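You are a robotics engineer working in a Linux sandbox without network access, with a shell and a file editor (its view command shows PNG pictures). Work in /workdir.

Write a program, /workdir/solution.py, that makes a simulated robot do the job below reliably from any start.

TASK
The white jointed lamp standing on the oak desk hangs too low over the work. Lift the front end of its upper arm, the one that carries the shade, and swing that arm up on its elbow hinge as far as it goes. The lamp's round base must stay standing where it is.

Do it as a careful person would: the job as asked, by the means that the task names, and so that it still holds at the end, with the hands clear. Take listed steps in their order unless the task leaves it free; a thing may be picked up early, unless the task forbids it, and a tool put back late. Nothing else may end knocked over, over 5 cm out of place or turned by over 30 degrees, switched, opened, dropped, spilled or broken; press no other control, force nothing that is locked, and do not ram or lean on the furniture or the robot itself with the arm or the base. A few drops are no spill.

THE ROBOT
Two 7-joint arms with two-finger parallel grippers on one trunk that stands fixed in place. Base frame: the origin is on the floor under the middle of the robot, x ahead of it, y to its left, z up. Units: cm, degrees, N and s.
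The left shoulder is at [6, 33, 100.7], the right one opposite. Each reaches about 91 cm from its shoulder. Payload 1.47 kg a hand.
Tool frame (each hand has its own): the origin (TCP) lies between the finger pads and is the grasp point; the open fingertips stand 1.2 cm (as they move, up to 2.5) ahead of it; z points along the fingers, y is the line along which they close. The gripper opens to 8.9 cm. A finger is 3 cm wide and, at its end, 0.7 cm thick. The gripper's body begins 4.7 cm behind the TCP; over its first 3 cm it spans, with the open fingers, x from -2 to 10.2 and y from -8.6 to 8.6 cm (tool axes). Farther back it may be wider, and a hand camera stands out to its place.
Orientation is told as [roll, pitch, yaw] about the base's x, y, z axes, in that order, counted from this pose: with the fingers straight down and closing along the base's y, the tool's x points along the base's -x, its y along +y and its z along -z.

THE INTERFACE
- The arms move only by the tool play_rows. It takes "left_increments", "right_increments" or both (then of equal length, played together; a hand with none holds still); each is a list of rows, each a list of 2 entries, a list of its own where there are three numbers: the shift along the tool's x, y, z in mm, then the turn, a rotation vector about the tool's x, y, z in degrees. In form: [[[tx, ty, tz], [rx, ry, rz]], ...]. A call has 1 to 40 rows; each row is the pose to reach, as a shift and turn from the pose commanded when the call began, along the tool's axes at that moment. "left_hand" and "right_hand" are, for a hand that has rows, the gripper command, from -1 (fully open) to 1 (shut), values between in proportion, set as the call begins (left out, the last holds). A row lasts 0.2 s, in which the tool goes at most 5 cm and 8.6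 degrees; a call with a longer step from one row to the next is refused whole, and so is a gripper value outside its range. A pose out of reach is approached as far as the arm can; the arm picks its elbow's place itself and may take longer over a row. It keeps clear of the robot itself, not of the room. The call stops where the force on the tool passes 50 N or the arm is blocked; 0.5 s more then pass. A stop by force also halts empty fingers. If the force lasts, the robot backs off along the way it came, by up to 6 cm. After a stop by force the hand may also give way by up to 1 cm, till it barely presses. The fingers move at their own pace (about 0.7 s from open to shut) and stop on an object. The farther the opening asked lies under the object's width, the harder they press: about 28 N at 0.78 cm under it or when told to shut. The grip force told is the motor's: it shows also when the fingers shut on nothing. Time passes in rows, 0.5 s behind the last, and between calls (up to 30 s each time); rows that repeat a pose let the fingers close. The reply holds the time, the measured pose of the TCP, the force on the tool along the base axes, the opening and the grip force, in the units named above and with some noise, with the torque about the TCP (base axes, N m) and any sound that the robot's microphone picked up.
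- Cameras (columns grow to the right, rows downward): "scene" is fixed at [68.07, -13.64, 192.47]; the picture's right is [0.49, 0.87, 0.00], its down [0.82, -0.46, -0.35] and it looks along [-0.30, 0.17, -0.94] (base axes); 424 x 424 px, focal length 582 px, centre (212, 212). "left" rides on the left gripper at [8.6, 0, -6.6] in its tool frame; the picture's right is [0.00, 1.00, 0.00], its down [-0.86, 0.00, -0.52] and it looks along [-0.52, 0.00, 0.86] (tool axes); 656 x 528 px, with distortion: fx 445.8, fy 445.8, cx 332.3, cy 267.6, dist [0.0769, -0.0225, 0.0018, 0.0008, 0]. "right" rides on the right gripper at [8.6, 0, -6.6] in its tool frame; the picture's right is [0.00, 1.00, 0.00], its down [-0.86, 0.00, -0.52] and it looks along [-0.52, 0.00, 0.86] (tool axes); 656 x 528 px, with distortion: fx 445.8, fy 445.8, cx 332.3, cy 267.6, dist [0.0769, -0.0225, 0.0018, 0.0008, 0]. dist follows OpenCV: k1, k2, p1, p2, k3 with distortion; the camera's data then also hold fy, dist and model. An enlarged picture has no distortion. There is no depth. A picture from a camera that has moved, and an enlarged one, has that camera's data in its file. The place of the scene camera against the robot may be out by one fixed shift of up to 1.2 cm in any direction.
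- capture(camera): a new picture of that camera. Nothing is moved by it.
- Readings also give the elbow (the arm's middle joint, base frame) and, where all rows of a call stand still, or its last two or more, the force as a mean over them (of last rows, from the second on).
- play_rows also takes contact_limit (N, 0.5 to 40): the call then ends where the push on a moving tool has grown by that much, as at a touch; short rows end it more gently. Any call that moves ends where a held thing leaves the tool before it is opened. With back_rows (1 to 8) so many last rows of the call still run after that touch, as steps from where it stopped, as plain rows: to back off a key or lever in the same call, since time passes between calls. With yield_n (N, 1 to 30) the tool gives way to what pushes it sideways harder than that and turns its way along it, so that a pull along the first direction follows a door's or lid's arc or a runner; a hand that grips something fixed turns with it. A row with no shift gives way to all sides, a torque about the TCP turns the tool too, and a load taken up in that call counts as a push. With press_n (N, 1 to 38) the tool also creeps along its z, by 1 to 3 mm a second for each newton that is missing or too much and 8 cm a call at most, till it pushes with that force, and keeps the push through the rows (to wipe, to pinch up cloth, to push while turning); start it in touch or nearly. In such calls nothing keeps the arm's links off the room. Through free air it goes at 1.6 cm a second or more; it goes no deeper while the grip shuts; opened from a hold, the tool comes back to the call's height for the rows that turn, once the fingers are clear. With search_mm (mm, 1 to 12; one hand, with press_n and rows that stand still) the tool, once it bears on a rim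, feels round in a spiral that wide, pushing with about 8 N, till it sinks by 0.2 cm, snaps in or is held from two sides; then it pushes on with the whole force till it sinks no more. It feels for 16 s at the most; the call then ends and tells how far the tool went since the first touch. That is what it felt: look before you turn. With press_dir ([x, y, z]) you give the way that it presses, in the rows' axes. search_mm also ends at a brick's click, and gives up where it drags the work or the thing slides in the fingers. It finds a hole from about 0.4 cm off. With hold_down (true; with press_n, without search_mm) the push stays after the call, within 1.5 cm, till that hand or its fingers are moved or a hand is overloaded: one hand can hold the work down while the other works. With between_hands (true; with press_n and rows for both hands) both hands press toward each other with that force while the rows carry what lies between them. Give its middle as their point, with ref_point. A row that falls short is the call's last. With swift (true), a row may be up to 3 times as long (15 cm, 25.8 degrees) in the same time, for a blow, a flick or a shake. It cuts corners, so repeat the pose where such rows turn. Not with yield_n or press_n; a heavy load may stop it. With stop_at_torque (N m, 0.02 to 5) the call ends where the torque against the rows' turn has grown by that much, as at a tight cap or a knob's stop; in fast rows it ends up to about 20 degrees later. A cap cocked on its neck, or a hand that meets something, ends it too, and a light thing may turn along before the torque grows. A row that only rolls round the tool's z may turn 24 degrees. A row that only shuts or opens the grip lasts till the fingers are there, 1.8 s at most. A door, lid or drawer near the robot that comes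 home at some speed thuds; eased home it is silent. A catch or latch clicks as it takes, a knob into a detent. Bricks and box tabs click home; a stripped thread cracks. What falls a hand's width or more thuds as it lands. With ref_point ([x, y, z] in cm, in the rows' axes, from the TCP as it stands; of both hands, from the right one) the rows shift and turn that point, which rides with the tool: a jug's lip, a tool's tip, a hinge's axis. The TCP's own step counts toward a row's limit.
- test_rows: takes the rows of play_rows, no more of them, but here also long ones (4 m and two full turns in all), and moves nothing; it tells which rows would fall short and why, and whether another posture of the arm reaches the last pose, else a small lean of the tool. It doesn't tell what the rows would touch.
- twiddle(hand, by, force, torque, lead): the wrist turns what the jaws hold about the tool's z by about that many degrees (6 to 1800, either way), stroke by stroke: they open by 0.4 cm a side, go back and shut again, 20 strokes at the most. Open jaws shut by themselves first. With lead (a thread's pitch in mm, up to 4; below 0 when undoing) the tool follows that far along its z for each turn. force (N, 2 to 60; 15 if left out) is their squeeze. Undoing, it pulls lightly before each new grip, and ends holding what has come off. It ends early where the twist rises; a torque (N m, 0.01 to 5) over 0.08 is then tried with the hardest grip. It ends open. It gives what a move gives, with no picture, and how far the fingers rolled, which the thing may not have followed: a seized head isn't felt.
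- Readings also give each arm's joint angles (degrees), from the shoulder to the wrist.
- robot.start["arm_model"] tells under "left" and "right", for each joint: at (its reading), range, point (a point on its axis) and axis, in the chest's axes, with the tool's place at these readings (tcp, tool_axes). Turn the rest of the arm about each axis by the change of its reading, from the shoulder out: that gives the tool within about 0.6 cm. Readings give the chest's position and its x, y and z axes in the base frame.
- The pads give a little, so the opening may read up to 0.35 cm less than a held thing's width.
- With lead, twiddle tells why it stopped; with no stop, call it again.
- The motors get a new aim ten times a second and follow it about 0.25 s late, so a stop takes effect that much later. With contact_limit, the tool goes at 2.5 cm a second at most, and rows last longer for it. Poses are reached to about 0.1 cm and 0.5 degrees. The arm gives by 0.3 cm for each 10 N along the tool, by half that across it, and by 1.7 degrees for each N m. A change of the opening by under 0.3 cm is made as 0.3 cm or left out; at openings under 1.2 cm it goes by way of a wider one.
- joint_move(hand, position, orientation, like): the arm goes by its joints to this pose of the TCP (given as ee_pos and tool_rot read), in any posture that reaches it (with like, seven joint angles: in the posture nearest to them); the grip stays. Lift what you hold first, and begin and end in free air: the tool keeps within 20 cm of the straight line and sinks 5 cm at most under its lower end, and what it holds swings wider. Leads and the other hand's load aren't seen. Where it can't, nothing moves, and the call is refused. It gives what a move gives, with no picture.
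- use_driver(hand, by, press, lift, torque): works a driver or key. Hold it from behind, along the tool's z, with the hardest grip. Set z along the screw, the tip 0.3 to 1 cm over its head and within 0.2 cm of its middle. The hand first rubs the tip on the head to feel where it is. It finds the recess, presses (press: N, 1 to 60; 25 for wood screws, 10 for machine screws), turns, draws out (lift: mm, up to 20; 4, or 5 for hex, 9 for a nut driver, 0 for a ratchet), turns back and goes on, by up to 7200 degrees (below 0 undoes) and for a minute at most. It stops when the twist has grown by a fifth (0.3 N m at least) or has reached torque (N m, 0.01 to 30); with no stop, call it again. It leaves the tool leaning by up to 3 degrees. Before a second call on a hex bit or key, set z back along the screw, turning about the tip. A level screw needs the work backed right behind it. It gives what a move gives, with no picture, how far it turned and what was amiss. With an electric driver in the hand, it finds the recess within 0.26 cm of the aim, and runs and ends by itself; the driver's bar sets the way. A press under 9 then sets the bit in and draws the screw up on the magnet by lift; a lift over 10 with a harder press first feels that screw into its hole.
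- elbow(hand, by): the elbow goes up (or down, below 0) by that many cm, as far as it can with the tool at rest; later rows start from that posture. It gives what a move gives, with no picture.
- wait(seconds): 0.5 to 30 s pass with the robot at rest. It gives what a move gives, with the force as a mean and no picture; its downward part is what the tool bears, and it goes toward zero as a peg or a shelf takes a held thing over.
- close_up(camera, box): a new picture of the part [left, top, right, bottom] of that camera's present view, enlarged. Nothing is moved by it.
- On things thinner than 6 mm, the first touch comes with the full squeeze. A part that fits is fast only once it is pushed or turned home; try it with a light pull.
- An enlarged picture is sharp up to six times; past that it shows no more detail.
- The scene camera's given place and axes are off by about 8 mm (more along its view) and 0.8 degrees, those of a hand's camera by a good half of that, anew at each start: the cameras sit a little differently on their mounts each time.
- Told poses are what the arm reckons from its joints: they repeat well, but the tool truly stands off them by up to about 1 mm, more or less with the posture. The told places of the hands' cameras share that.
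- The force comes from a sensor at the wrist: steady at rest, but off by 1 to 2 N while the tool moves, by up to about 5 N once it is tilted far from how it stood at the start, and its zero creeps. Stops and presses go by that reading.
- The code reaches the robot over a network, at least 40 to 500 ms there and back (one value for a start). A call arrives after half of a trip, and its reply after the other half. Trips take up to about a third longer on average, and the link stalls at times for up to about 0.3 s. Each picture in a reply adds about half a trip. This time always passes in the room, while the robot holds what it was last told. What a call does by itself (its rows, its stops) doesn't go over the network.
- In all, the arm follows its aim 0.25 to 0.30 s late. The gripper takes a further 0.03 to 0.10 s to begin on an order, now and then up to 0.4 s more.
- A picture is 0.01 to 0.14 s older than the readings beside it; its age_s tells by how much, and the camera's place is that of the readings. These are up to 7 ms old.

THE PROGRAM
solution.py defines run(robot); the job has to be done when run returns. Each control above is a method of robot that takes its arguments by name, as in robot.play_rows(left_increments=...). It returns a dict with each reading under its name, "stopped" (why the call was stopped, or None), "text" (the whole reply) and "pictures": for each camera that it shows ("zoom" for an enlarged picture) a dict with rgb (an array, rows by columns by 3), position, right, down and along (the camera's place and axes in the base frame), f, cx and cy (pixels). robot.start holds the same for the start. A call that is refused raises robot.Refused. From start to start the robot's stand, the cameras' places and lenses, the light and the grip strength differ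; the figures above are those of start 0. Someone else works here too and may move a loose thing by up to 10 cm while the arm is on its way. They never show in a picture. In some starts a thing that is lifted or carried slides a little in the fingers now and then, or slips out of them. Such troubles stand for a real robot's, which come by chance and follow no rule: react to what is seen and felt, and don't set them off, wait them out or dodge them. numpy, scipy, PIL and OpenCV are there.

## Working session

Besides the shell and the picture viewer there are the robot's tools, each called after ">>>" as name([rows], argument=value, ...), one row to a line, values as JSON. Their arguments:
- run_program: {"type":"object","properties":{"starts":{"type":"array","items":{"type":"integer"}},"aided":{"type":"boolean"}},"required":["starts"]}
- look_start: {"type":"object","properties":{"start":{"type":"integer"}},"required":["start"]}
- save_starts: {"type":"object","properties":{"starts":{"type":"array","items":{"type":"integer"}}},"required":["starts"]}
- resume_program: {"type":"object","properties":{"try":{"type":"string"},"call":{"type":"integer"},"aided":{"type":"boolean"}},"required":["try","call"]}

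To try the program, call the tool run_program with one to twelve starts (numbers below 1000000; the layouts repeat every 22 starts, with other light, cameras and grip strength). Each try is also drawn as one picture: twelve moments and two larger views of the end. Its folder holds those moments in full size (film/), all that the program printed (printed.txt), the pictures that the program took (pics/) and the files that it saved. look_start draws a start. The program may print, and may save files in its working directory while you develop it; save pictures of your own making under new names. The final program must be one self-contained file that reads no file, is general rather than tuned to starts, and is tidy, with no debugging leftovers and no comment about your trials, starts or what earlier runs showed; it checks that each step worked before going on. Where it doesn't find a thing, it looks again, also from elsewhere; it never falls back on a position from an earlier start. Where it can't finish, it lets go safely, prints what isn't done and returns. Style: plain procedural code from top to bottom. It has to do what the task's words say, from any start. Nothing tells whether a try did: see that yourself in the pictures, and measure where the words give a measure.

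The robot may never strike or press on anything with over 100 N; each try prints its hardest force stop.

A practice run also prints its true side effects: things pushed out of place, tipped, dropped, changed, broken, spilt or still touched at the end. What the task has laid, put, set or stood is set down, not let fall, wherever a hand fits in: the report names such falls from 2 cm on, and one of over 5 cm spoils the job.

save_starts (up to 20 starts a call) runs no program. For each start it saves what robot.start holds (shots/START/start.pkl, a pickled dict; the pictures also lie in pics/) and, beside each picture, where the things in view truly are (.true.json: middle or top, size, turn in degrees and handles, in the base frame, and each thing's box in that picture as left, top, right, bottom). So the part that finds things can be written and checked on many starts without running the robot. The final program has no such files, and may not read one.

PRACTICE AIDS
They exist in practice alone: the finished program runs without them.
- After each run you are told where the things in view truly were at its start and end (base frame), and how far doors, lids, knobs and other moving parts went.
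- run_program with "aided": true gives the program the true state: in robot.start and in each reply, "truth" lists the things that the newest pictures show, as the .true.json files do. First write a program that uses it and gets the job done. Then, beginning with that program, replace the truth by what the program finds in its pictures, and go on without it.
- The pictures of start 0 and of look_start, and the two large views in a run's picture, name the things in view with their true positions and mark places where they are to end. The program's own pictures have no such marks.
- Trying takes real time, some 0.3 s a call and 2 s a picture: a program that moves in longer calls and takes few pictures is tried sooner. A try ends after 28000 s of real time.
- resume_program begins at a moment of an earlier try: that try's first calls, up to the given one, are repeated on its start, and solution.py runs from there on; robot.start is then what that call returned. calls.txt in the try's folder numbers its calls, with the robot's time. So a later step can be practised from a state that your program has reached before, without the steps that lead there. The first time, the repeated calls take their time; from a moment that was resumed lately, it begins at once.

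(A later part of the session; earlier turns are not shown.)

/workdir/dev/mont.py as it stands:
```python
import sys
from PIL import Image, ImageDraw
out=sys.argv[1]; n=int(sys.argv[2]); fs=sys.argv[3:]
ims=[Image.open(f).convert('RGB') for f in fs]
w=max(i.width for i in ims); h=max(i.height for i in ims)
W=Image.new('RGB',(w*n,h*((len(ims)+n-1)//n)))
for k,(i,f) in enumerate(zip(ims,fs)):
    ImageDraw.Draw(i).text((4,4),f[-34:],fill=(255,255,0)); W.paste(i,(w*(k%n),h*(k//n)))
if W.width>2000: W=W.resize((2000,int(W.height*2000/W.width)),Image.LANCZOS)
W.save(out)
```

View /workdir/start0/pics/000_scene.png

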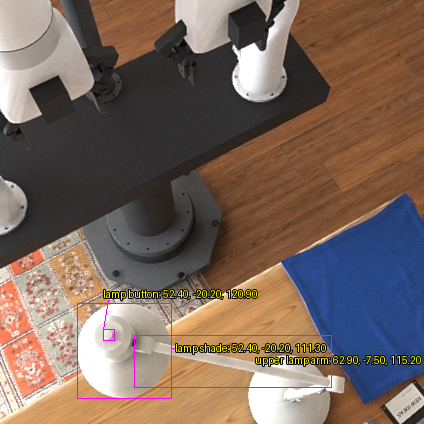

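```bash
cd /workdir; ls runs/008_start0 runs/008_start0/pics | head -60; cat runs/008_start0/solution.py 2>/dev/null; cat runs/008_start0/printed.txt | cut -c1-260 | head -90
```

```text
runs/008_start0:
calls.txt
film
film.png
pics
printed.txt
solution.py
views.pkl

runs/008_start0/pics:
000_left.json
000_left.png
000_right.json
000_right.png
000_scene.json
000_scene.png
003_left.json
003_left.png
004_right.json
004_right.png
005_scene.json
005_scene.png
007_left.json
007_left.png
010_left.json
010_left.png
013_left.json
013_left.png
014_right.json
014_right.png
032_right.json
032_right.png
045_right.json
045_right.png
051_right.json
051_right.png
056_left.json
056_left.png
059_left.json
059_left.png
060_right.json
060_right.png
061_scene.json
061_scene.png
import numpy as np, pickle, json
from scipy.spatial.transform import Rotation as Rot
R0=np.diag([-1.,1.,-1.])
def unit(v):
    v=np.asarray(v,float); return v/np.linalg.norm(v)
def pose(r,h):
    return np.array(r[h+'_ee_pos'],float), Rot.from_euler('xyz',r[h+'_tool_rot'],degrees=True).as_matrix()@R0
def rpy(R):
    return Rot.from_matrix(R@R0).as_euler('xyz',degrees=True).tolist()
def rows_to(p0,Ra,p1,Rb,step=3.0,turn=6.0):
    d=Ra.T@(p1-p0); w=Rot.from_matrix(Ra.T@Rb).as_rotvec(degrees=True)
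    n=max(1,int(np.ceil(max(np.linalg.norm(d)/step,np.linalg.norm(w)/turn))))
    return [[(d*10*k/n).tolist(),(w*k/n).tolist()] for k in range(1,n+1)]
def frame(z,x):
    z=unit(z); x=np.asarray(x,float); x=unit(x-z*(x@z)); return np.c_[x,np.cross(z,x),z]
def move(robot,r,h,p,R,**kw):
    p0,Ra=pose(r,h)
    rows=rows_to(p0,Ra,np.asarray(p,float),R)
    return robot.play_rows(**{h+'_increments':rows},**kw)
CAM=np.array([8.6,0,-6.6]); TILT=Rot.from_euler('y',31.2,degrees=True).as_matrix()
def aim(eye,target,xdir):
    Rt=frame(target-eye,xdir)@TILT
    return eye-Rt@CAM,Rt
def run(robot):
    r=robot.start
    T={t['name']:t for t in r['truth']}
    a=T['upper lamp arm']; P=np.array(a['pivot']); S=np.array(T['lamp shade']['pivot']); u=unit(S-P); ax=unit(np.cross(u,[0,0,1]))
    out=[]
    def cap(c,tag):
        q=robot.capture(camera=c); out.append((tag,c,q['pictures'][c])); return q
    def tr(q):
        T={t['name']:t for t in q['truth']}
        return [(k[:9],T[k].get('now',T[k].get('tilt')),T[k].get('pivot',T[k]['centre'])) for k in ('upper lamp arm','lower lamp arm','desk lamp') if k in T]
    def go(h,p,R,**kw):
        q=move(robot,r,h,p,R,**kw); print('  go',h,np.round(np.linalg.norm(np.array(q[h+'_ee_pos'])-p),2),q[h+'_joint angles'],q[h+'_elbow'],q['stopped']); return q
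    B=P+[-0.9,-1.1,-36]
    for h,s in (('right',-1),('left',1)):
        eye=np.array([20,s*17,142.])
        r=go(h,*aim(eye,B+[-5,0,27],[0,0,-1]))
    cap('left','over');cap('right','over');cap('scene','over')
    tg=P+9*u-[0,0,7]
    r=go('left',*aim(tg+38*(ax*np.cos(0.5)+np.array([0,0,np.sin(0.5)])),tg,[0,0,-1]))
    cap('left','side')
    n=np.cross(ax,u)
    Rg=frame(-ax,-u)
    r=robot.joint_move(hand='left',position=(P+6*u+22*ax+[0,0,6]).tolist(),orientation=rpy(Rg),like=[0,-10,45,145,0,-50,95]); print(r['left_joint angles'],r['left_elbow'])
    cap('left','stand')
    rs=np.random.RandomState(int(r['right_ee_pos'][1]*-100+robot.start['left_ee_pos'][0]*100))
    err=rs.choice([-0.5,0.5])*u+rs.normal(0,0.15)*n
    print('err along',err@u,'perp',err@n)
    Pe=P+err; G=Pe+20*u
    def arc(deg):
        Q=Rot.from_rotvec(ax*np.radians(deg)).as_matrix(); return Pe+Q@(G-Pe),Q@Rg
    def row(p0,Ra,p,R): return [(Ra.T@(p-p0)*10).tolist(),Rot.from_matrix(Ra.T@R).as_rotvec(degrees=True).tolist()]
    p0,Ra=pose(r,'left')
    print(robot.test_rows(left_increments=[row(p0,Ra,G+9*ax,Rg)]+[row(p0,Ra,*arc(d)) for d in range(0,55,5)])['text'])
    r=go('left',G+ax*9,Rg,left_hand=0.0)
    cap('left','near');cap('right','near')
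    r=go('left',G,Rg,contact_limit=4)
    r=robot.wait(seconds=0.5); f0=np.array(r['left_wrist_force']); t0=np.array(r['left_ft_torque']); print(f0,t0)
    r=robot.play_rows(left_increments=[[[0,0,0],[0,0,0]]]*5,left_hand=1)
    pc,Rc=G,Rg
    for d in list(range(0,36,2))+list(range(36,44)):
        p,R=arc(d)
        rw=row(pc,Rc,p,R)
        r=robot.play_rows(left_increments=[rw,rw,rw]); pc,Rc=p,R
        f=np.array(r['left_wrist_force'])-f0
        pm,Rm=pose(r,'left')
        print(d,'F',(R.T@f).round(1),'T',(R.T@(np.array(r['left_ft_torque'])-t0)).round(2),'err',(R.T@(pm-p)).round(2),Rot.from_matrix(R.T@Rm).as_rotvec(degrees=True).round(1),r['left_width'],r['left_finger_force'],r['stopped'],np.round(r['left_joint angles']).astype(int))
        if d in (20,38,42): print(tr(cap('right','swing%d'%d)))
    r=robot.play_rows(left_increments=[[[0,0,0],[0,0,0]]]*4,left_hand=0)
    p0,Ra=pose(r,'left')
    r=go('left',p0+ax*10,Ra)
    cap('left','end10')
    r=go('left',p0+ax*22+Ra[:,0]*12,Ra)
    cap('left','end');print(tr(cap('right','end')));cap('scene','end')
    pickle.dump((P,S,out),open('views.pkl','wb'))
  go right 0.02 [56.2, -17.5, -4.4, 63.7, -12.4, 115.3, -157.3] [4.2, -36.41, 130.2] None
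  go left 0.1 [37.0, -17.3, 6.0, 63.6, -6.8, 115.1, -160.2] [2.7, 34.79, 130.19] None
  go left 0.09 [86.3, -27.4, -42.1, 100.3, -20.5, 70.1, -175.3] [8.9, 43.19, 128.5] None
[99.8, -56.1, -51.7, 151.3, 30.3, -39.4, 33.4] [13.91, 54.51, 119.71]
err along 0.5 perp -0.12102638266399324
every row is in reach
  go left 0.13 [152.6, -37.5, -86.7, 130.4, 25.1, -57.5, 47.0] [24.01, 36.39, 124.08] None
  go left 0.11 [172.4, -43.3, -102.8, 109.4, 24.3, -51.4, 40.6] [27.4, 30.69, 121.2] None
[ 3.2 -0.1 -2.1] [-0.15 -0.29 -0.28]
0 F [-3.2 -0.4  0.3] T [ 0.08  0.03 -0.01] err [-0.15  0.04 -0.09] [0.1 0.1 0.2] 1.11 27.7 None [ 172  -43 -103  109   24  -51   40]
2 F [ 1.9 -9.4 -0. ] T [0.01 0.   0.32] err [ 0.   -0.25 -0.05] [0.1 0.2 0.7] 1.11 28.0 None [ 172  -43 -102  109   25  -51   41]
4 F [ 1.4 -8.6  0.4] T [-0.13 -0.08  0.22] err [-0.08 -0.14 -0.02] [0.  0.2 0.5] 1.11 27.9 None [ 172  -43 -101  108   26  -50   42]
6 F [  2.6 -10.   -0.4] T [0.02 0.06 0.19] err [-0.06 -0.01 -0.02] [-0.1  0.2  0.2] 1.11 28.2 None [ 171  -43 -100  108   27  -50   43]
8 F [ 2.3 -9.9  0.1] T [-0.12  0.08  0.2 ] err [-0.02  0.02 -0.02] [-0.1  0.1  0.3] 1.11 27.6 None [170 -43 -98 107  28 -49  44]
10 F [ 2.8 -8.6 -0.3] T [ 0.02 -0.    0.39] err [-0.07  0.03 -0.03] [-0.1  0.1  0.2] 1.11 28.1 None [170 -43 -98 106  29 -48  44]
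12 F [ 3.4 -9.4 -0.1] T [-0.09  0.    0.34] err [-0.08  0.   -0.03] [0.  0.2 0.2] 1.11 27.8 None [169 -43 -96 106  31 -48  45]
14 F [ 3.4 -9.2 -0.6] T [-0.02  0.07  0.34] err [-0.08  0.02 -0.03] [-0.3  0.   0.3] 1.11 27.8 None [168 -43 -95 105  31 -47  46]
16 F [ 3.2 -8.2 -0.2] T [-0.08 -0.02  0.48] err [-0.07  0.   -0.05] [-0.2  0.   0.3] 1.11 28.1 None [168 -43 -94 104  32 -46  46]
18 F [ 4.3 -8.6 -0.3] T [-0.03 -0.07  0.43] err [-0.07  0.02 -0.06] [-0.1  0.1  0.3] 1.11 27.8 None [167 -42 -94 104  34 -45  47]
20 F [ 3.8 -7.6  0.2] T [0.   0.01 0.51] err [-0.1  -0.01 -0.08] [-0.   0.   0.4] 1.11 28.0 None [166 -42 -93 103  35 -45  47]
[('upper lam', 19.0, [71.0, 2.2, 112.7]), ('lower lam', -0.0, [70.0, 1.0, 82.7])]
22 F [ 4.5 -8.1 -0.5] T [-0.09  0.01  0.49] err [-0.1   0.02 -0.05] [-0.1  0.1  0.3] 1.11 28.0 None [166 -42 -92 102  36 -44  48]
24 F [ 3.3 -6.4 -0.1] T [-0.03 -0.05  0.7 ] err [-0.12  0.03 -0.07] [-0.1  0.   0.3] 1.11 27.6 None [165 -42 -91 101  37 -43  48]
26 F [ 3.8 -7.  -0.7] T [-0.06  0.1   0.63] err [-0.14 -0.02 -0.01] [-0.1  0.1  0.4] 1.15 27.4 None [165 -42 -90 100  39 -43  49]
28 F [ 5.2 -7.   0.2] T [-0.04 -0.07  0.66] err [-0.12 -0.01 -0.06] [-0.   0.   0.5] 1.15 27.9 None [164 -42 -90 100  40 -42  49]
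30 F [ 4.  -6.3 -0.2] T [-0.05  0.05  0.77] err [-0.15  0.03 -0.06] [-0.1  0.   0.3] 1.15 27.9 None [164 -42 -89  99  41 -41  50]
32 F [ 5.3 -7.  -0. ] T [-0.06 -0.03  0.72] err [-0.15 -0.01 -0.07] [-0.  -0.1  0.5] 1.15 28.2 None [163 -42 -88  98  42 -40  50]
34 F [ 3.9 -5.5 -0.3] T [-0.06  0.03  0.88] err [-0.18 -0.03 -0.07] [-0.1  0.   0.4] 1.15 28.1 None [163 -42 -88  97  44 -40  51]
36 F [ 5.5 -5.5 -0.2] T [-0.02  0.01  0.82] err [-0.15  0.02 -0.04] [-0.1  0.   0.3] 1.15 27.9 None [162 -42 -87  96  45 -39  51]
37 F [ 4.4 -5.4  0.2] T [-0.04 -0.02  0.87] err [-0.18  0.02 -0.1 ] [-0.  -0.1  0.2] 1.15 27.8 None [162 -42 -86  96  46 -38  51]
38 F [ 6.1 -6.2 -0.1] T [-0.06 -0.05  0.78] err [-0.12 -0.01 -0.05] [0.  0.1 0.5] 1.15 27.9 None [162 -42 -86  95  46 -38  51]
[('upper lam', 35.8, [71.1, 2.3, 112.7]), ('lower lam', -0.0, [70.0, 1.0, 82.7])]
39 F [ 6.1 -6.2  0.1] T [-0.06 -0.06  0.8 ] err [-0.15  0.01 -0.09] [0.2 0.  0.2] 1.18 28.3 None [161 -42 -86  95  48 -37  52]
40 F [ 4.7 -5.5 -0.1] T [-0.06 -0.06  0.84] err [-0.17 -0.03 -0.06] [-0.1  0.   0.2] 1.18 27.7 None [161 -42 -86  94  48 -38  52]
41 F [ 5.8 -5.6  0.1] T [-0.05 -0.04  0.86] err [-0.13  0.01 -0.05] [0.1 0.  0.1] 1.18 27.5 None [161 -42 -86  94  49 -37  52]
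42 F [ 6.  -5.4  0.1] T [ 0.03 -0.08  0.81] err [-0.19 -0.01 -0.03] [-0.3  0.1  0.2] 1.18 28.0 None [161 -42 -86  93  49 -37  52]
[('upper lam', 39.6, [71.1, 2.3, 112.7]), ('lower lam', -0.0, [70.1, 1.0, 82.7])]
43 F [ 7.2 -5.7  0.2] T [-0.04 -0.04  0.96] err [-0.09  0.02  0.  ] [0.1 0.2 0.2] 1.18 27.8 None [161 -42 -86  93  50 -36  52]
  go left 0.06 [136.5, -44.7, -62.4, 116.0, 49.9, -44.1, 55.8] [22.9, 42.6, 123.21] None
  go left 0.14 [111.6, -70.0, -51.5, 148.7, 42.7, -47.9, 53.4] [19.5, 56.09, 113.79] None
[('upper lam', 40.0, [71.0, 2.1, 112.7]), ('lower lam', 0.1, [70.0, 1.0, 82.7])]
```

```bash
cd /workdir; cat runs/008_start0/calls.txt | cut -c1-220 | head -60; cat dev/ik.py; cat dev/cov.py
```

```text
1 1.6 s play_rows
2 4.0 s play_rows
3 4.1 s capture
4 4.2 s capture
5 4.2 s capture
6 6.5 s play_rows
7 6.5 s capture
8 11.4 s joint_move
9 11.5 s capture
10 11.6 s test_rows
11 14.4 s play_rows
12 14.4 s capture
13 14.5 s capture
14 19.6 s play_rows
15 20.6 s wait
16 22.6 s play_rows
17 23.8 s play_rows
18 25.0 s play_rows
19 26.2 s play_rows
20 27.4 s play_rows
21 28.6 s play_rows
22 29.8 s play_rows
23 31.0 s play_rows
24 32.2 s play_rows
25 33.4 s play_rows
26 34.6 s play_rows
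27 35.8 s play_rows
28 35.9 s capture
29 37.1 s play_rows
30 38.3 s play_rows
31 39.5 s play_rows
32 40.7 s play_rows
33 41.9 s play_rows
34 43.1 s play_rows
35 44.3 s play_rows
36 45.5 s play_rows
37 46.8 s play_rows
38 48.0 s play_rows
39 48.0 s capture
40 49.2 s play_rows
41 50.4 s play_rows
42 51.6 s play_rows
43 52.8 s play_rows
44 52.9 s capture
45 54.6 s play_rows
46 56.4 s play_rows
47 57.8 s play_rows
48 57.8 s capture
49 59.7 s play_rows
50 59.7 s capture
51 59.8 s capture
52 59.9 s capture
import sys; sys.path.insert(0,'dev')
from lib import *
from scipy.optimize import least_squares
d=pickle.load(open('shots/0/start.pkl','rb')); M=d['arm_model']['left']; C=np.array(d['chest position'])
rng=np.array(M['range'])
def fk(q):
    R=np.eye(3); t=np.zeros(3); pts=[]
    for a,p,q0,qi in zip(M['axis'],M['point'],M['at'],q):
        p=np.array(p); pts.append(R@p+t+C)
        Q=Rot.from_rotvec(unit(a)*np.radians(qi-q0)).as_matrix()
        t=R@(p-Q@p)+t; R=R@Q
    return R@M['tcp']+t+C, R@np.array(M['tool_axes']).T, pts
def ik(p,R,q0,w=0.002):
    def res(q):
        a,B,_=fk(q); return np.r_[a-p,20*Rot.from_matrix(B@R.T).as_rotvec(),w*(q-q0)]
    s=least_squares(res,np.clip(q0,rng[:,0]+1,rng[:,1]-1),bounds=(rng[:,0],rng[:,1])); return s.x,np.linalg.norm(s.fun[:6])
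if __name__=='__main__':
    print(fk([-67.6, -43.5, 93.4, 103.4, 159.4, 27.0, -16.4])[0])
    rs=np.random.RandomState(0)
    P=np.array([70.9,2.1,112.7]); u=unit([-16,-19.2,5]); ax=unit(np.cross(u,[0,0,1])); n=np.cross(ax,u)
    for sgn in (-1,1):
      for tilt in (0,20,35):
        z=-ax*np.cos(np.radians(tilt))-n*np.sin(np.radians(tilt))
        Rg=frame(z,sgn*u); G=P+20*u
        def arc(deg,back=0):
            Q=Rot.from_rotvec(ax*np.radians(deg)).as_matrix(); return P+Q@(G-z*back-P),Q@Rg
        path=[arc(0,b) for b in (20,13,6)]+[arc(a) for a in (0,15,30,45)]+[arc(42,b) for b in (6,13,20)]
        best=[]
        for k in range(14):
            q,e=ik(*path[3],rs.uniform(rng[:,0],rng[:,1])*0.8)
            if e>0.1: continue
            qs=[q]; ok=True
            for pp in path[2::-1]:
                q2,e=ik(*pp,qs[0]); qs.insert(0,q2); ok&=e<0.1
            for pp in path[4:]:
                q2,e=ik(*pp,qs[-1]); qs.append(q2); ok&=e<0.1
            qs=np.array(qs); m=np.minimum(qs-rng[:,0],rng[:,1]-qs).min()
            if ok: best.append((m,qs))
        best.sort(key=lambda b:-b[0])
        print('cam to','elbow' if sgn<0 else 'shade','tilt',tilt)
        for m,qs in best[:4]:
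            print('  margin %.0f'%m,qs[0].round(),qs[3].round(),qs[6].round(),qs[-1].round(),'elbow',fk(qs[0])[2][3].round(),fk(qs[3])[2][3].round())
import sys; sys.path.insert(0,'dev')
from see import *
from lib import frame
np.set_printoptions(suppress=True,precision=2,linewidth=200)
CAM=np.array([8.6,0,-6.6]); TILT=Rotation.from_euler('y',31.2,degrees=True).as_matrix()
lamp=np.array([70.9,2.1,112.7,230.2,11.3,-2.7]); P,al=tubes(lamp); u=al['upper']; ax=unit(np.cross(u,UP)); n=np.cross(ax,u); fw=direction(lamp[3],0)
def vw(eye,Rc,c): return dict(position=eye,right=Rc[:,1],down=-Rc[:,0],along=Rc[:,2],camera=c,f=445.8,cx=332,cy=267)
def aimv(eye,t,xd,c='left'): return vw(np.array(eye,float),frame(t-np.array(eye),xd),c)
def toolv(p,R): return vw(p+R@CAM,R@TILT.T,'left')
img=np.ones((528,656),np.float32); cv2.fillPoly(img,[np.array([[125,340],[160,345],[178,425],[140,528],[0,528],[0,500]]),np.array([[535,340],[565,345],[656,460],[656,528],[550,528],[508,425]])],np.nan)
def sights(v):
    o=[]
    for k in al:
        line=P+np.linspace(*SPANS[k],60)[:,None]*al[k]
        ok=np.isfinite(sample(v,img,line[:,None]))[:,0]
        if ok.sum()>=20: o.append((v,k,line[ok][[0,-1]]))
    return o
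def ev(tag,vs):
    si=[s for v in vs for s in sights(v)]
    l,m,fit=fit_lamp(lamp,si); C=np.linalg.inv(fit.jac.T@fit.jac)
    print(tag,len(si),np.array([np.sqrt(d@C[:3,:3]@d) for d in (u,n,ax)]),np.sqrt(np.diag(C)[3:6]))
B=P+[-0.9,-1.1,-36]
ov=[aimv([20,17,142],B+[-5,0,27],-UP),aimv([20,-17,142],B+[-5,0,27],-UP,'right')]
Rg=frame(-ax,-u); near=toolv(P+20*u+9*ax,Rg)
for roll in (0,30,45,60,90):
  for el,dist in ((29,38),(20,32)):
    for r,dz in ((6,6),(0,6),(-2,4)):
        tg=P+7*u-7*UP
        xd=-UP*np.cos(np.radians(roll))+fw*np.sin(np.radians(roll))
        side=aimv(tg+dist*(ax*np.cos(np.radians(el))+UP*np.sin(np.radians(el))),tg,xd)
        ev(f'roll {roll} el {el} r {r}',ov+[side,toolv(P+r*u+22*ax+dz*UP,Rg),near])
```

```bash
cd /workdir; python -c "
import pickle
d=pickle.load(open('shots/0/start.pkl','rb')); print(d.keys()); print(d['arm_model']['left']['range']); print(d['arm_model']['right']['range']); print({k:(v if k!='rgb' else v.shape) for k,v in d['pictures']['left'].items()}); print(d['text'])"; timeout 300 python dev/ik.py; cat runs/009_start2/printed.txt | cut -c1-400 | head -40
```

```text
dict_keys(['stopped', 'text', 't', 'left_ee_pos', 'left_tool_rot', 'left_wrist_force', 'left_ft_torque', 'left_width', 'left_finger_force', 'left_joint angles', 'left_elbow', 'right_ee_pos', 'right_tool_rot', 'right_wrist_force', 'right_ft_torque', 'right_width', 'right_finger_force', 'right_joint angles', 'right_elbow', 'chest position', 'chest axes', 'pictures', 'arm_model'])
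[[-175.0, 175.0], [-116.0, 118.0], [-175.0, 175.0], [-3.0, 181.0], [-175.0, 175.0], [-95.0, 178.0], [-175.0, 175.0]]
[[-175.0, 175.0], [-116.0, 118.0], [-175.0, 175.0], [-3.0, 181.0], [-175.0, 175.0], [-95.0, 178.0], [-175.0, 175.0]]
{'position': array([ 22.39,   7.86, 138.54]), 'right': array([3.e-04, 1.e+00, 8.e-04]), 'down': array([ 8.555e-01, -7.000e-04,  5.178e-01]), 'along': array([ 5.178e-01,  4.000e-04, -8.555e-01]), 'f': 445.8, 'cx': 332.3, 'cy': 267.6, 'fy': 445.8, 'dist': array([ 0.0769, -0.0225,  0.0018,  0.0008,  0.    ]), 'model': 'radial', 'age_s': 0.039, 'rgb': (528, 656, 3)}
t: 0.0
left_ee_pos: [31.04, 7.89, 131.88]
left_tool_rot: [0.0, 0.0, 0.0]
left_wrist_force: [0.0, 0.0, 0.0]
left_ft_torque: [0.0, 0.0, 0.0]
left_width: 8.88
left_finger_force: 0.0
left_joint angles: [36.2, -0.9, 8.7, 54.6, 0.2, 126.2, -135.0]
left_elbow: [9.4, 29.62, 130.11]
right_ee_pos: [29.16, -13.22, 131.88]
right_tool_rot: [0.0, 0.0, 0.1]
right_wrist_force: [0.0, 0.0, 0.0]
right_ft_torque: [0.0, 0.0, 0.0]
right_width: 8.88
right_finger_force: 0.0
right_joint angles: [52.1, -11.6, -8.4, 66.2, -2.1, 125.2, -137.4]
right_elbow: [6.1, -34.1, 130.39]
chest position: [-0.02, 0.01, 100.69]
chest axes: [[1.0, 0.0, 0.0], [0.0, 1.0, 0.0], [0.0, 0.0, 1.0]]
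[ 58.27870059 -12.96708665 116.52527328]
cam to elbow tilt 0
  margin 30 [-54.  39. 121. 151.  32. -63.  47.] [ -5.  36.  68. 111.  21. -48.  52.] [-22.  33.  86.  96.  44. -29.  71.] [-67.  49. 139. 133.  58. -45.  56.] elbow [ 19.  44. 125.] [ 25.  30. 123.]
  margin 25 [ -0. -21.  37. 156.  -6. -50. 118.] [  3.  28.  53. 112.  16. -46.  68.] [-21.  25.  75. 100.  28. -24.  96.] [-84.  41. 144. 137.  50. -34.  74.] elbow [ -0.  30. 130.] [ 22.  28. 125.]
  margin 0 [ 89. -20. -36. 155.  19. -53.  78.] [ 82.  27. -52. 113.  -9. -44. 129.] [ 25.  13.   2.  99. -32. -25. 175.] [ 31. -25. -10. 139. -40. -29. 175.] elbow [  9.  39. 130.] [ 12.  17. 125.]
  margin 0 [ 173.   43. -134.  142.  159.   25.  -30.] [ 92.  16. -55. 100. 175.  20. -61.] [ 66.  11. -32.  84. 132.   7.  20.] [ 51. -29. -13. 119. 160.   1. -23.] elbow [-11.  27. 125.] [ 10.  22. 128.]
cam to elbow tilt 20
  margin 56 [112. -33. -40. 116. 103. -38. -16.] [ 87.  16. -44.  98.  92.   4.  20.] [ 74.  13. -51.  87.  88.  34.  65.] [ 58. -29. -29. 118.  51.  25.  77.] elbow [ 14.  43. 128.] [ 10.  22. 128.]
  margin 49 [ 15. -31.  26. 132.  68.  12.  45.] [ 19.  12.  29. 108.  28. -11.  71.] [-7. 11. 44. 88. 67. 19. 70.] [-12. -25.  19. 115.  83.  51.  64.] elbow [ -5.  34. 128.] [ 15.  27. 128.]
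  margin 49 [ 15. -31.  26. 132.  68.  11.  45.] [ 18.  11.  27. 110.  15. -11.  83.] [-27.  19.  71.  90.  49.  12.  79.] [-27. -28.  29. 114.  89.  58.  64.] elbow [ -5.  34. 128.] [ 15.  27. 128.]
  margin 48 [ 17. -31.  24. 133.  66.  11.  46.] [ 24.  12.  27. 104.  55. -10.  44.] [12.  9. 22. 88. 73. 23. 68.] [  6. -24.   7. 115.  77.  45.  65.] elbow [ -5.  34. 128.] [ 15.  26. 128.]
cam to elbow tilt 35
  margin 68 [  9. -23.  22. 113.  34.  37.  72.] [  5.  12.  39. 100.  -2.  15.  97.] [-19.  22.  58.  78.  39.  37.  88.] [-42.  -8.  41.  89.  72.  74.  73.] elbow [ -1.  32. 130.] [ 16.  29. 128.]
  margin 67 [ 19. -22.  14. 114.  28.  35.  76.] [ 18.  11.  25. 100.   7.  15.  90.] [-2. 17. 34. 77. 53. 42. 82.] [-17.  -6.  19.  89.  68.  71.  74.] elbow [ -0.  34. 130.] [ 15.  28. 129.]
  margin 66 [ 39. -22.  -1. 115.  15.  33.  85.] [42. 10. -1. 99. 19. 16. 82.] [22. 15.  2. 76. 65. 48. 78.] [13. -6. -8. 89. 64. 68. 75.] elbow [  2.  37. 130.] [ 14.  26. 129.]
  margin 59 [  2. -25.  27. 113.  39.  39.  69.] [ -5.  15.  50. 100. -12.  15. 104.] [-28.  32.  77.  80.  18.  32.  99.] [-79.  35. 116.  93.  16.  46.  99.] elbow [ -2.  31. 129.] [ 17.  30. 128.]
cam to shade tilt 0
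  margin 29 [ 129.   57. -119.  151.  -33.  -66.   -6.] [ 95.  53. -88. 110. -23. -51.  -6.] [ 72.  25. -65.  91. -52. -36.  38.] [ 123.   41. -134.  129.  -58.  -63.   45.] elbow [ -5.  12. 119.] [  9.   9. 118.]
  margin 26 [  89.  -20.  -36.  155.   19.  -53. -102.] [ 82.  27. -52. 113.  -9. -44. -50.] [ 48.  14. -28.  96. -42. -28.  12.] [ 44. -27. -17. 142. -27. -26. -21.] elbow [  9.  39. 130.] [ 12.  17. 125.]
  margin 26 [-56. -63.  60. 150. -35. -69.   1.] [-85. -60.  87. 109. -25. -53.   3.] [-104.  -29.  107.   89.  -53.  -40.   45.] [-61. -43.  47. 129. -57. -65.  47.] elbow [ -4.  10. 116.] [  9.   8. 116.]
  margin 25 [ 54. -16.  -7. 156.   9. -51. -86.] [ 52.  20. -11. 114.   2. -43. -76.] [ 18.  13.  11. 100. -28. -24. -10.] [ 21. -24.  -4. 138. -46. -31.   3.] elbow [  5.  36. 130.] [ 16.  22. 127.]
cam to shade tilt 20
  margin 34 [ -58.  -82.   44.  132.  112.   79. -135.] [ -77.  -82.   66.  105.  130.   63. -131.] [ -92.  -57.   71.   90.  129.   74. -102.] [ -77.  -55.   44.  116.  116.   95. -110.] elbow [ -6.   7. 108.] [  4.   4. 107.]
  margin 33 [  30.  -18.   -1.  109. -142.  -23.   60.] [ 16.  14.  18. 101. -69.  -9. -16.] [-35.  44.  90.  92. -41.  10. -35.] [-77.  58. 126. 119. -45.  22. -35.] elbow [  3.  35. 130.] [ 17.  28. 128.]
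  margin 33 [  30.  -18.   -1.  109. -142.  -23.   61.] [ 18.  13.  16. 102. -65.  -9. -21.] [-35.  43.  89.  92. -38.   9. -37.] [-78.  57. 126. 119. -43.  21. -36.] elbow [  3.  35. 130.] [ 17.  28. 128.]
  margin 26 [  16.  -31.   25.  132.   67.   11. -135.] [ 19.  11.  25. 110.   9. -11. -91.] [-31.  24.  79.  92.  35.   8. -91.] [-100.   39.  137.  121.   20.   16.  -81.] elbow [ -5.  34. 128.] [ 15.  27. 128.]
cam to shade tilt 35
  margin 66 [ 43. -22.  -4. 115.  12.  32. -93.] [  46.   10.   -5.   99.   21.   16. -100.] [  26.   15.   -3.   76.   66.   49. -102.] [  18.   -6.  -12.   89.   64.   68. -105.] elbow [  2.  37. 130.] [ 13.  26. 129.]
  margin 59 [   3.  -24.   26.  113.   38.   39. -110.] [ -3.  14.  48. 100. -10.  15. -78.] [-27.  30.  74.  79.  22.  33. -83.] [-81.  32. 116.  93.  20.  47. -84.] elbow [ -2.  31. 129.] [ 17.  30. 128.]
  margin 56 [ 75. -26. -30. 115. -13.  32. -76.] [  94.   19.  -60.   96.   52.   25. -119.] [  62.   21.  -52.   75.   84.   60. -105.] [  64.  -11.  -51.   90.   55.   61. -102.] elbow [  6.  42. 129.] [ 10.  21. 128.]
  margin 48 [ -31.  -37.   45.  110.   63.   54. -123.] [ -83.  -21.  115.   95.   57.   27. -121.] [-115.  -22.  124.   75.   86.   62. -105.] [-113.   11.  127.   90.   53.   61. -101.] elbow [ -5.  22. 126.] [  9.  20. 127.]
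55.6 [63.86, -1.5, 128.82] [89.6, -53.3, -129.3] [4.4, 2.5, -22.3] [0.27, -0.1, -0.3] 1.11 27.7 None [146.2, -43.1, -77.3, 100.4, 50.0, -33.0, 51.3]
    [('upper lam', 40.0, [71.6, 7.7, 112.9], [-0.77, 0.64, 0.0]), ('lower lam', -0.0, [70.0, 5.9, 82.9], [0.77, -0.64, 0.0]), ('lamp shad', -0.0, [61.7, -4.0, 133.3], [-0.77, 0.64, 0.0])]
57.5 [63.13, -2.06, 129.97] [91.1, -54.1, -131.4] [0.2, -2.4, -1.8] [0.11, 0.03, -0.29] 4.53 2.5 None [146.3, -42.8, -76.2, 99.8, 50.5, -32.6, 51.6]
t: 57.5
left_ee_pos: [63.13, -2.06, 129.97]
left_tool_rot: [91.1, -54.1, -131.4]
left_wrist_force: [0.2, -2.4, -1.8]
left_mean force: [0.91, -1.61, -4.66]
left_ft_torque: [0.11, 0.03, -0.29]
left_width: 4.53
left_finger_force: 2.5
left_joint angles: [146.3, -42.8, -76.2, 99.8, 50.5, -32.6, 51.6]
left_elbow: [24.61, 39.29, 123.0]
right_ee_pos: [29.28, -12.25, 139.07]
right_tool_rot: [0.0, -21.8, 27.1]
right_wrist_force: [0.2, 0.1, 0.1]
right_mean force: [0.13, 0.01, 0.1]
right_ft_torque: [-0.01, 0.03, 0.01]
right_width: 8.88
right_finger_force: 0.0
right_joint angles: [55.4, -18.4, -3.5, 65.0, -11.0, 113.1, -161.3]
right_elbow: [3.81, -36.68, 130.2]
left joints allow a turn about the tool's z of: [350.0, -170.0]
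chest position: [-0.03, -0.02, 100.69]
chest axes: [[1.0, 0.0, 0.0], [0.0, 1.0, 0.0001], [0.0, -0.0001, 1.0]]
    [('upper lam', 40.0, [70.7, 6.9, 112.7], [-0.76, 0.66, 0.0]), ('lower lam', -0.0, [69.7, 5.7, 82.7], [0.76, -0.66, 0.0]), ('lamp shad', -0.0, [60.3, -5.2, 132.6], [-0.76, 0.66, 0.0])]
59.3 [63.13, -2.06, 129.97] [91.1, -54.1, -131.4] [0.4, -2.1, -1.7] [0.11, 0.04, -0.35] 4.53 2.2 None [146.3, -42.8, -76.3, 99.8, 50.5, -32.6, 51.6]
    [('upper lam', 40.0, [70.7, 6.9, 112.7], [-0.76, 0.66, 0.0]), ('lower lam', -0.0, [69.7, 5.7, 82.7], [0.76, -0.66, 0.0]), ('lamp shad', -0.0, [60.3, -5.2, 132.6], [-0.76, 0.66, 0.0])]
60.2 [61.66, -0.68, 129.92] [90.8, -54.0, -130.8] [0.6, -2.0, 0.4] [0.08, 0.1, -0.31] 4.47 1.4 None [141.8, -44.0, -71.4, 104.0, 51.4, -34.8, 50.5]
    [('upper lam', 40.0, [70.9, 6.7, 112.7], [-0.65, 0.76, 0.0]), ('lower lam', -0.0, [69.7, 5.7, 82.7], [0.65, -0.76, 0.0]), ('lamp shad', -0.0, [58.7, -3.7, 132.6], [-0.65, 0.76, 0.0])]
62.1 [60.67, 0.94, 128.92] [90.0, -54.3, -129.9] [2.4, 0.8, 0.9] [0.08, 0.11, -0.31] 4.44 0.2 None [137.3, -46.1, -67.6, 109.0, 50.8, -36.4, 51.1]
    [('upper lam', 40.0, [71.0, 6.5, 112.7], [-0.55, 0.83, 0.0]), ('lower lam', 0.0, [69.7, 5.7, 82.7], [0.55, -0.83, 0.0]), ('lamp shad', -0.0, [57.7, -2.3, 132.6], [-0.55, 0.83, 0.0])]
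63.8 [59.13, 2.25, 129.03] [90.0, -54.4, -129.9] [2.6, 0.4, 0.9] [0.08, 0.1, -0.29] 4.44 0.0 None [132.8, -46.9, -63.5, 112.9, 51.8, -37.4, 51.1]
    [('upper lam', 40.0, [71.0, 6.5, 112.7], [-0.55, 0.83, 0.0]), ('lower lam', 0.0, [69.7, 5.7, 82.7], [0.55, -0.83, 0.0]), ('lamp shad', -0.0, [57.7, -2.3, 132.6], [-0.55, 0.83, 0.0])]
64.8 [57.56, 3.55, 129.05] [90.0, -54.4, -130.0] [2.8, 0.2, 1.0] [0.1, 0.12, -0.28] 4.44 0.1 None [128.5, -48.1, -59.3, 116.8, 52.9, -38.4, 50.9]
    [('upper lam', 40.0, [71.0, 6.5, 112.7], [-0.55, 0.83, 0.0]), ('lower lam', 0.0, [69.7, 5.7, 82.7], [0.55, -0.83, 0.0]), ('lamp shad', -0.0, [57.7, -2.3, 132.6], [-0.55, 0.83, 0.0])]
65.7 [56.11, 4.83, 129.01] [90.0, -54.4, -129.9] [2.3, 0.8, 0.6] [0.04, 0.06, -0.3] 4.44 0.1 None [124.5, -49.4, -55.6, 120.3, 54.2, -39.2, 50.5]
    [('upper lam', 40.0, [71.0, 6.5, 112.7], [-0.55, 0.83, 0.0]), ('lower lam', 0.0, [69.7, 5.7, 82.7], [0.55, -0.83, 0.0]), ('lamp shad', -0.0, [57.7, -2.3, 132.6], [-0.55, 0.83, 0.0])]
```

```bash
cd /workdir; python dev/mont.py dev/m.png 3 runs/008_start0/pics/00[34]_*.png runs/008_start0/pics/007_left.png runs/008_start0/pics/010_left.png runs/008_start0/pics/013_left.png runs/008_start0/pics/051_right.png
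```

```text
(no output)
```

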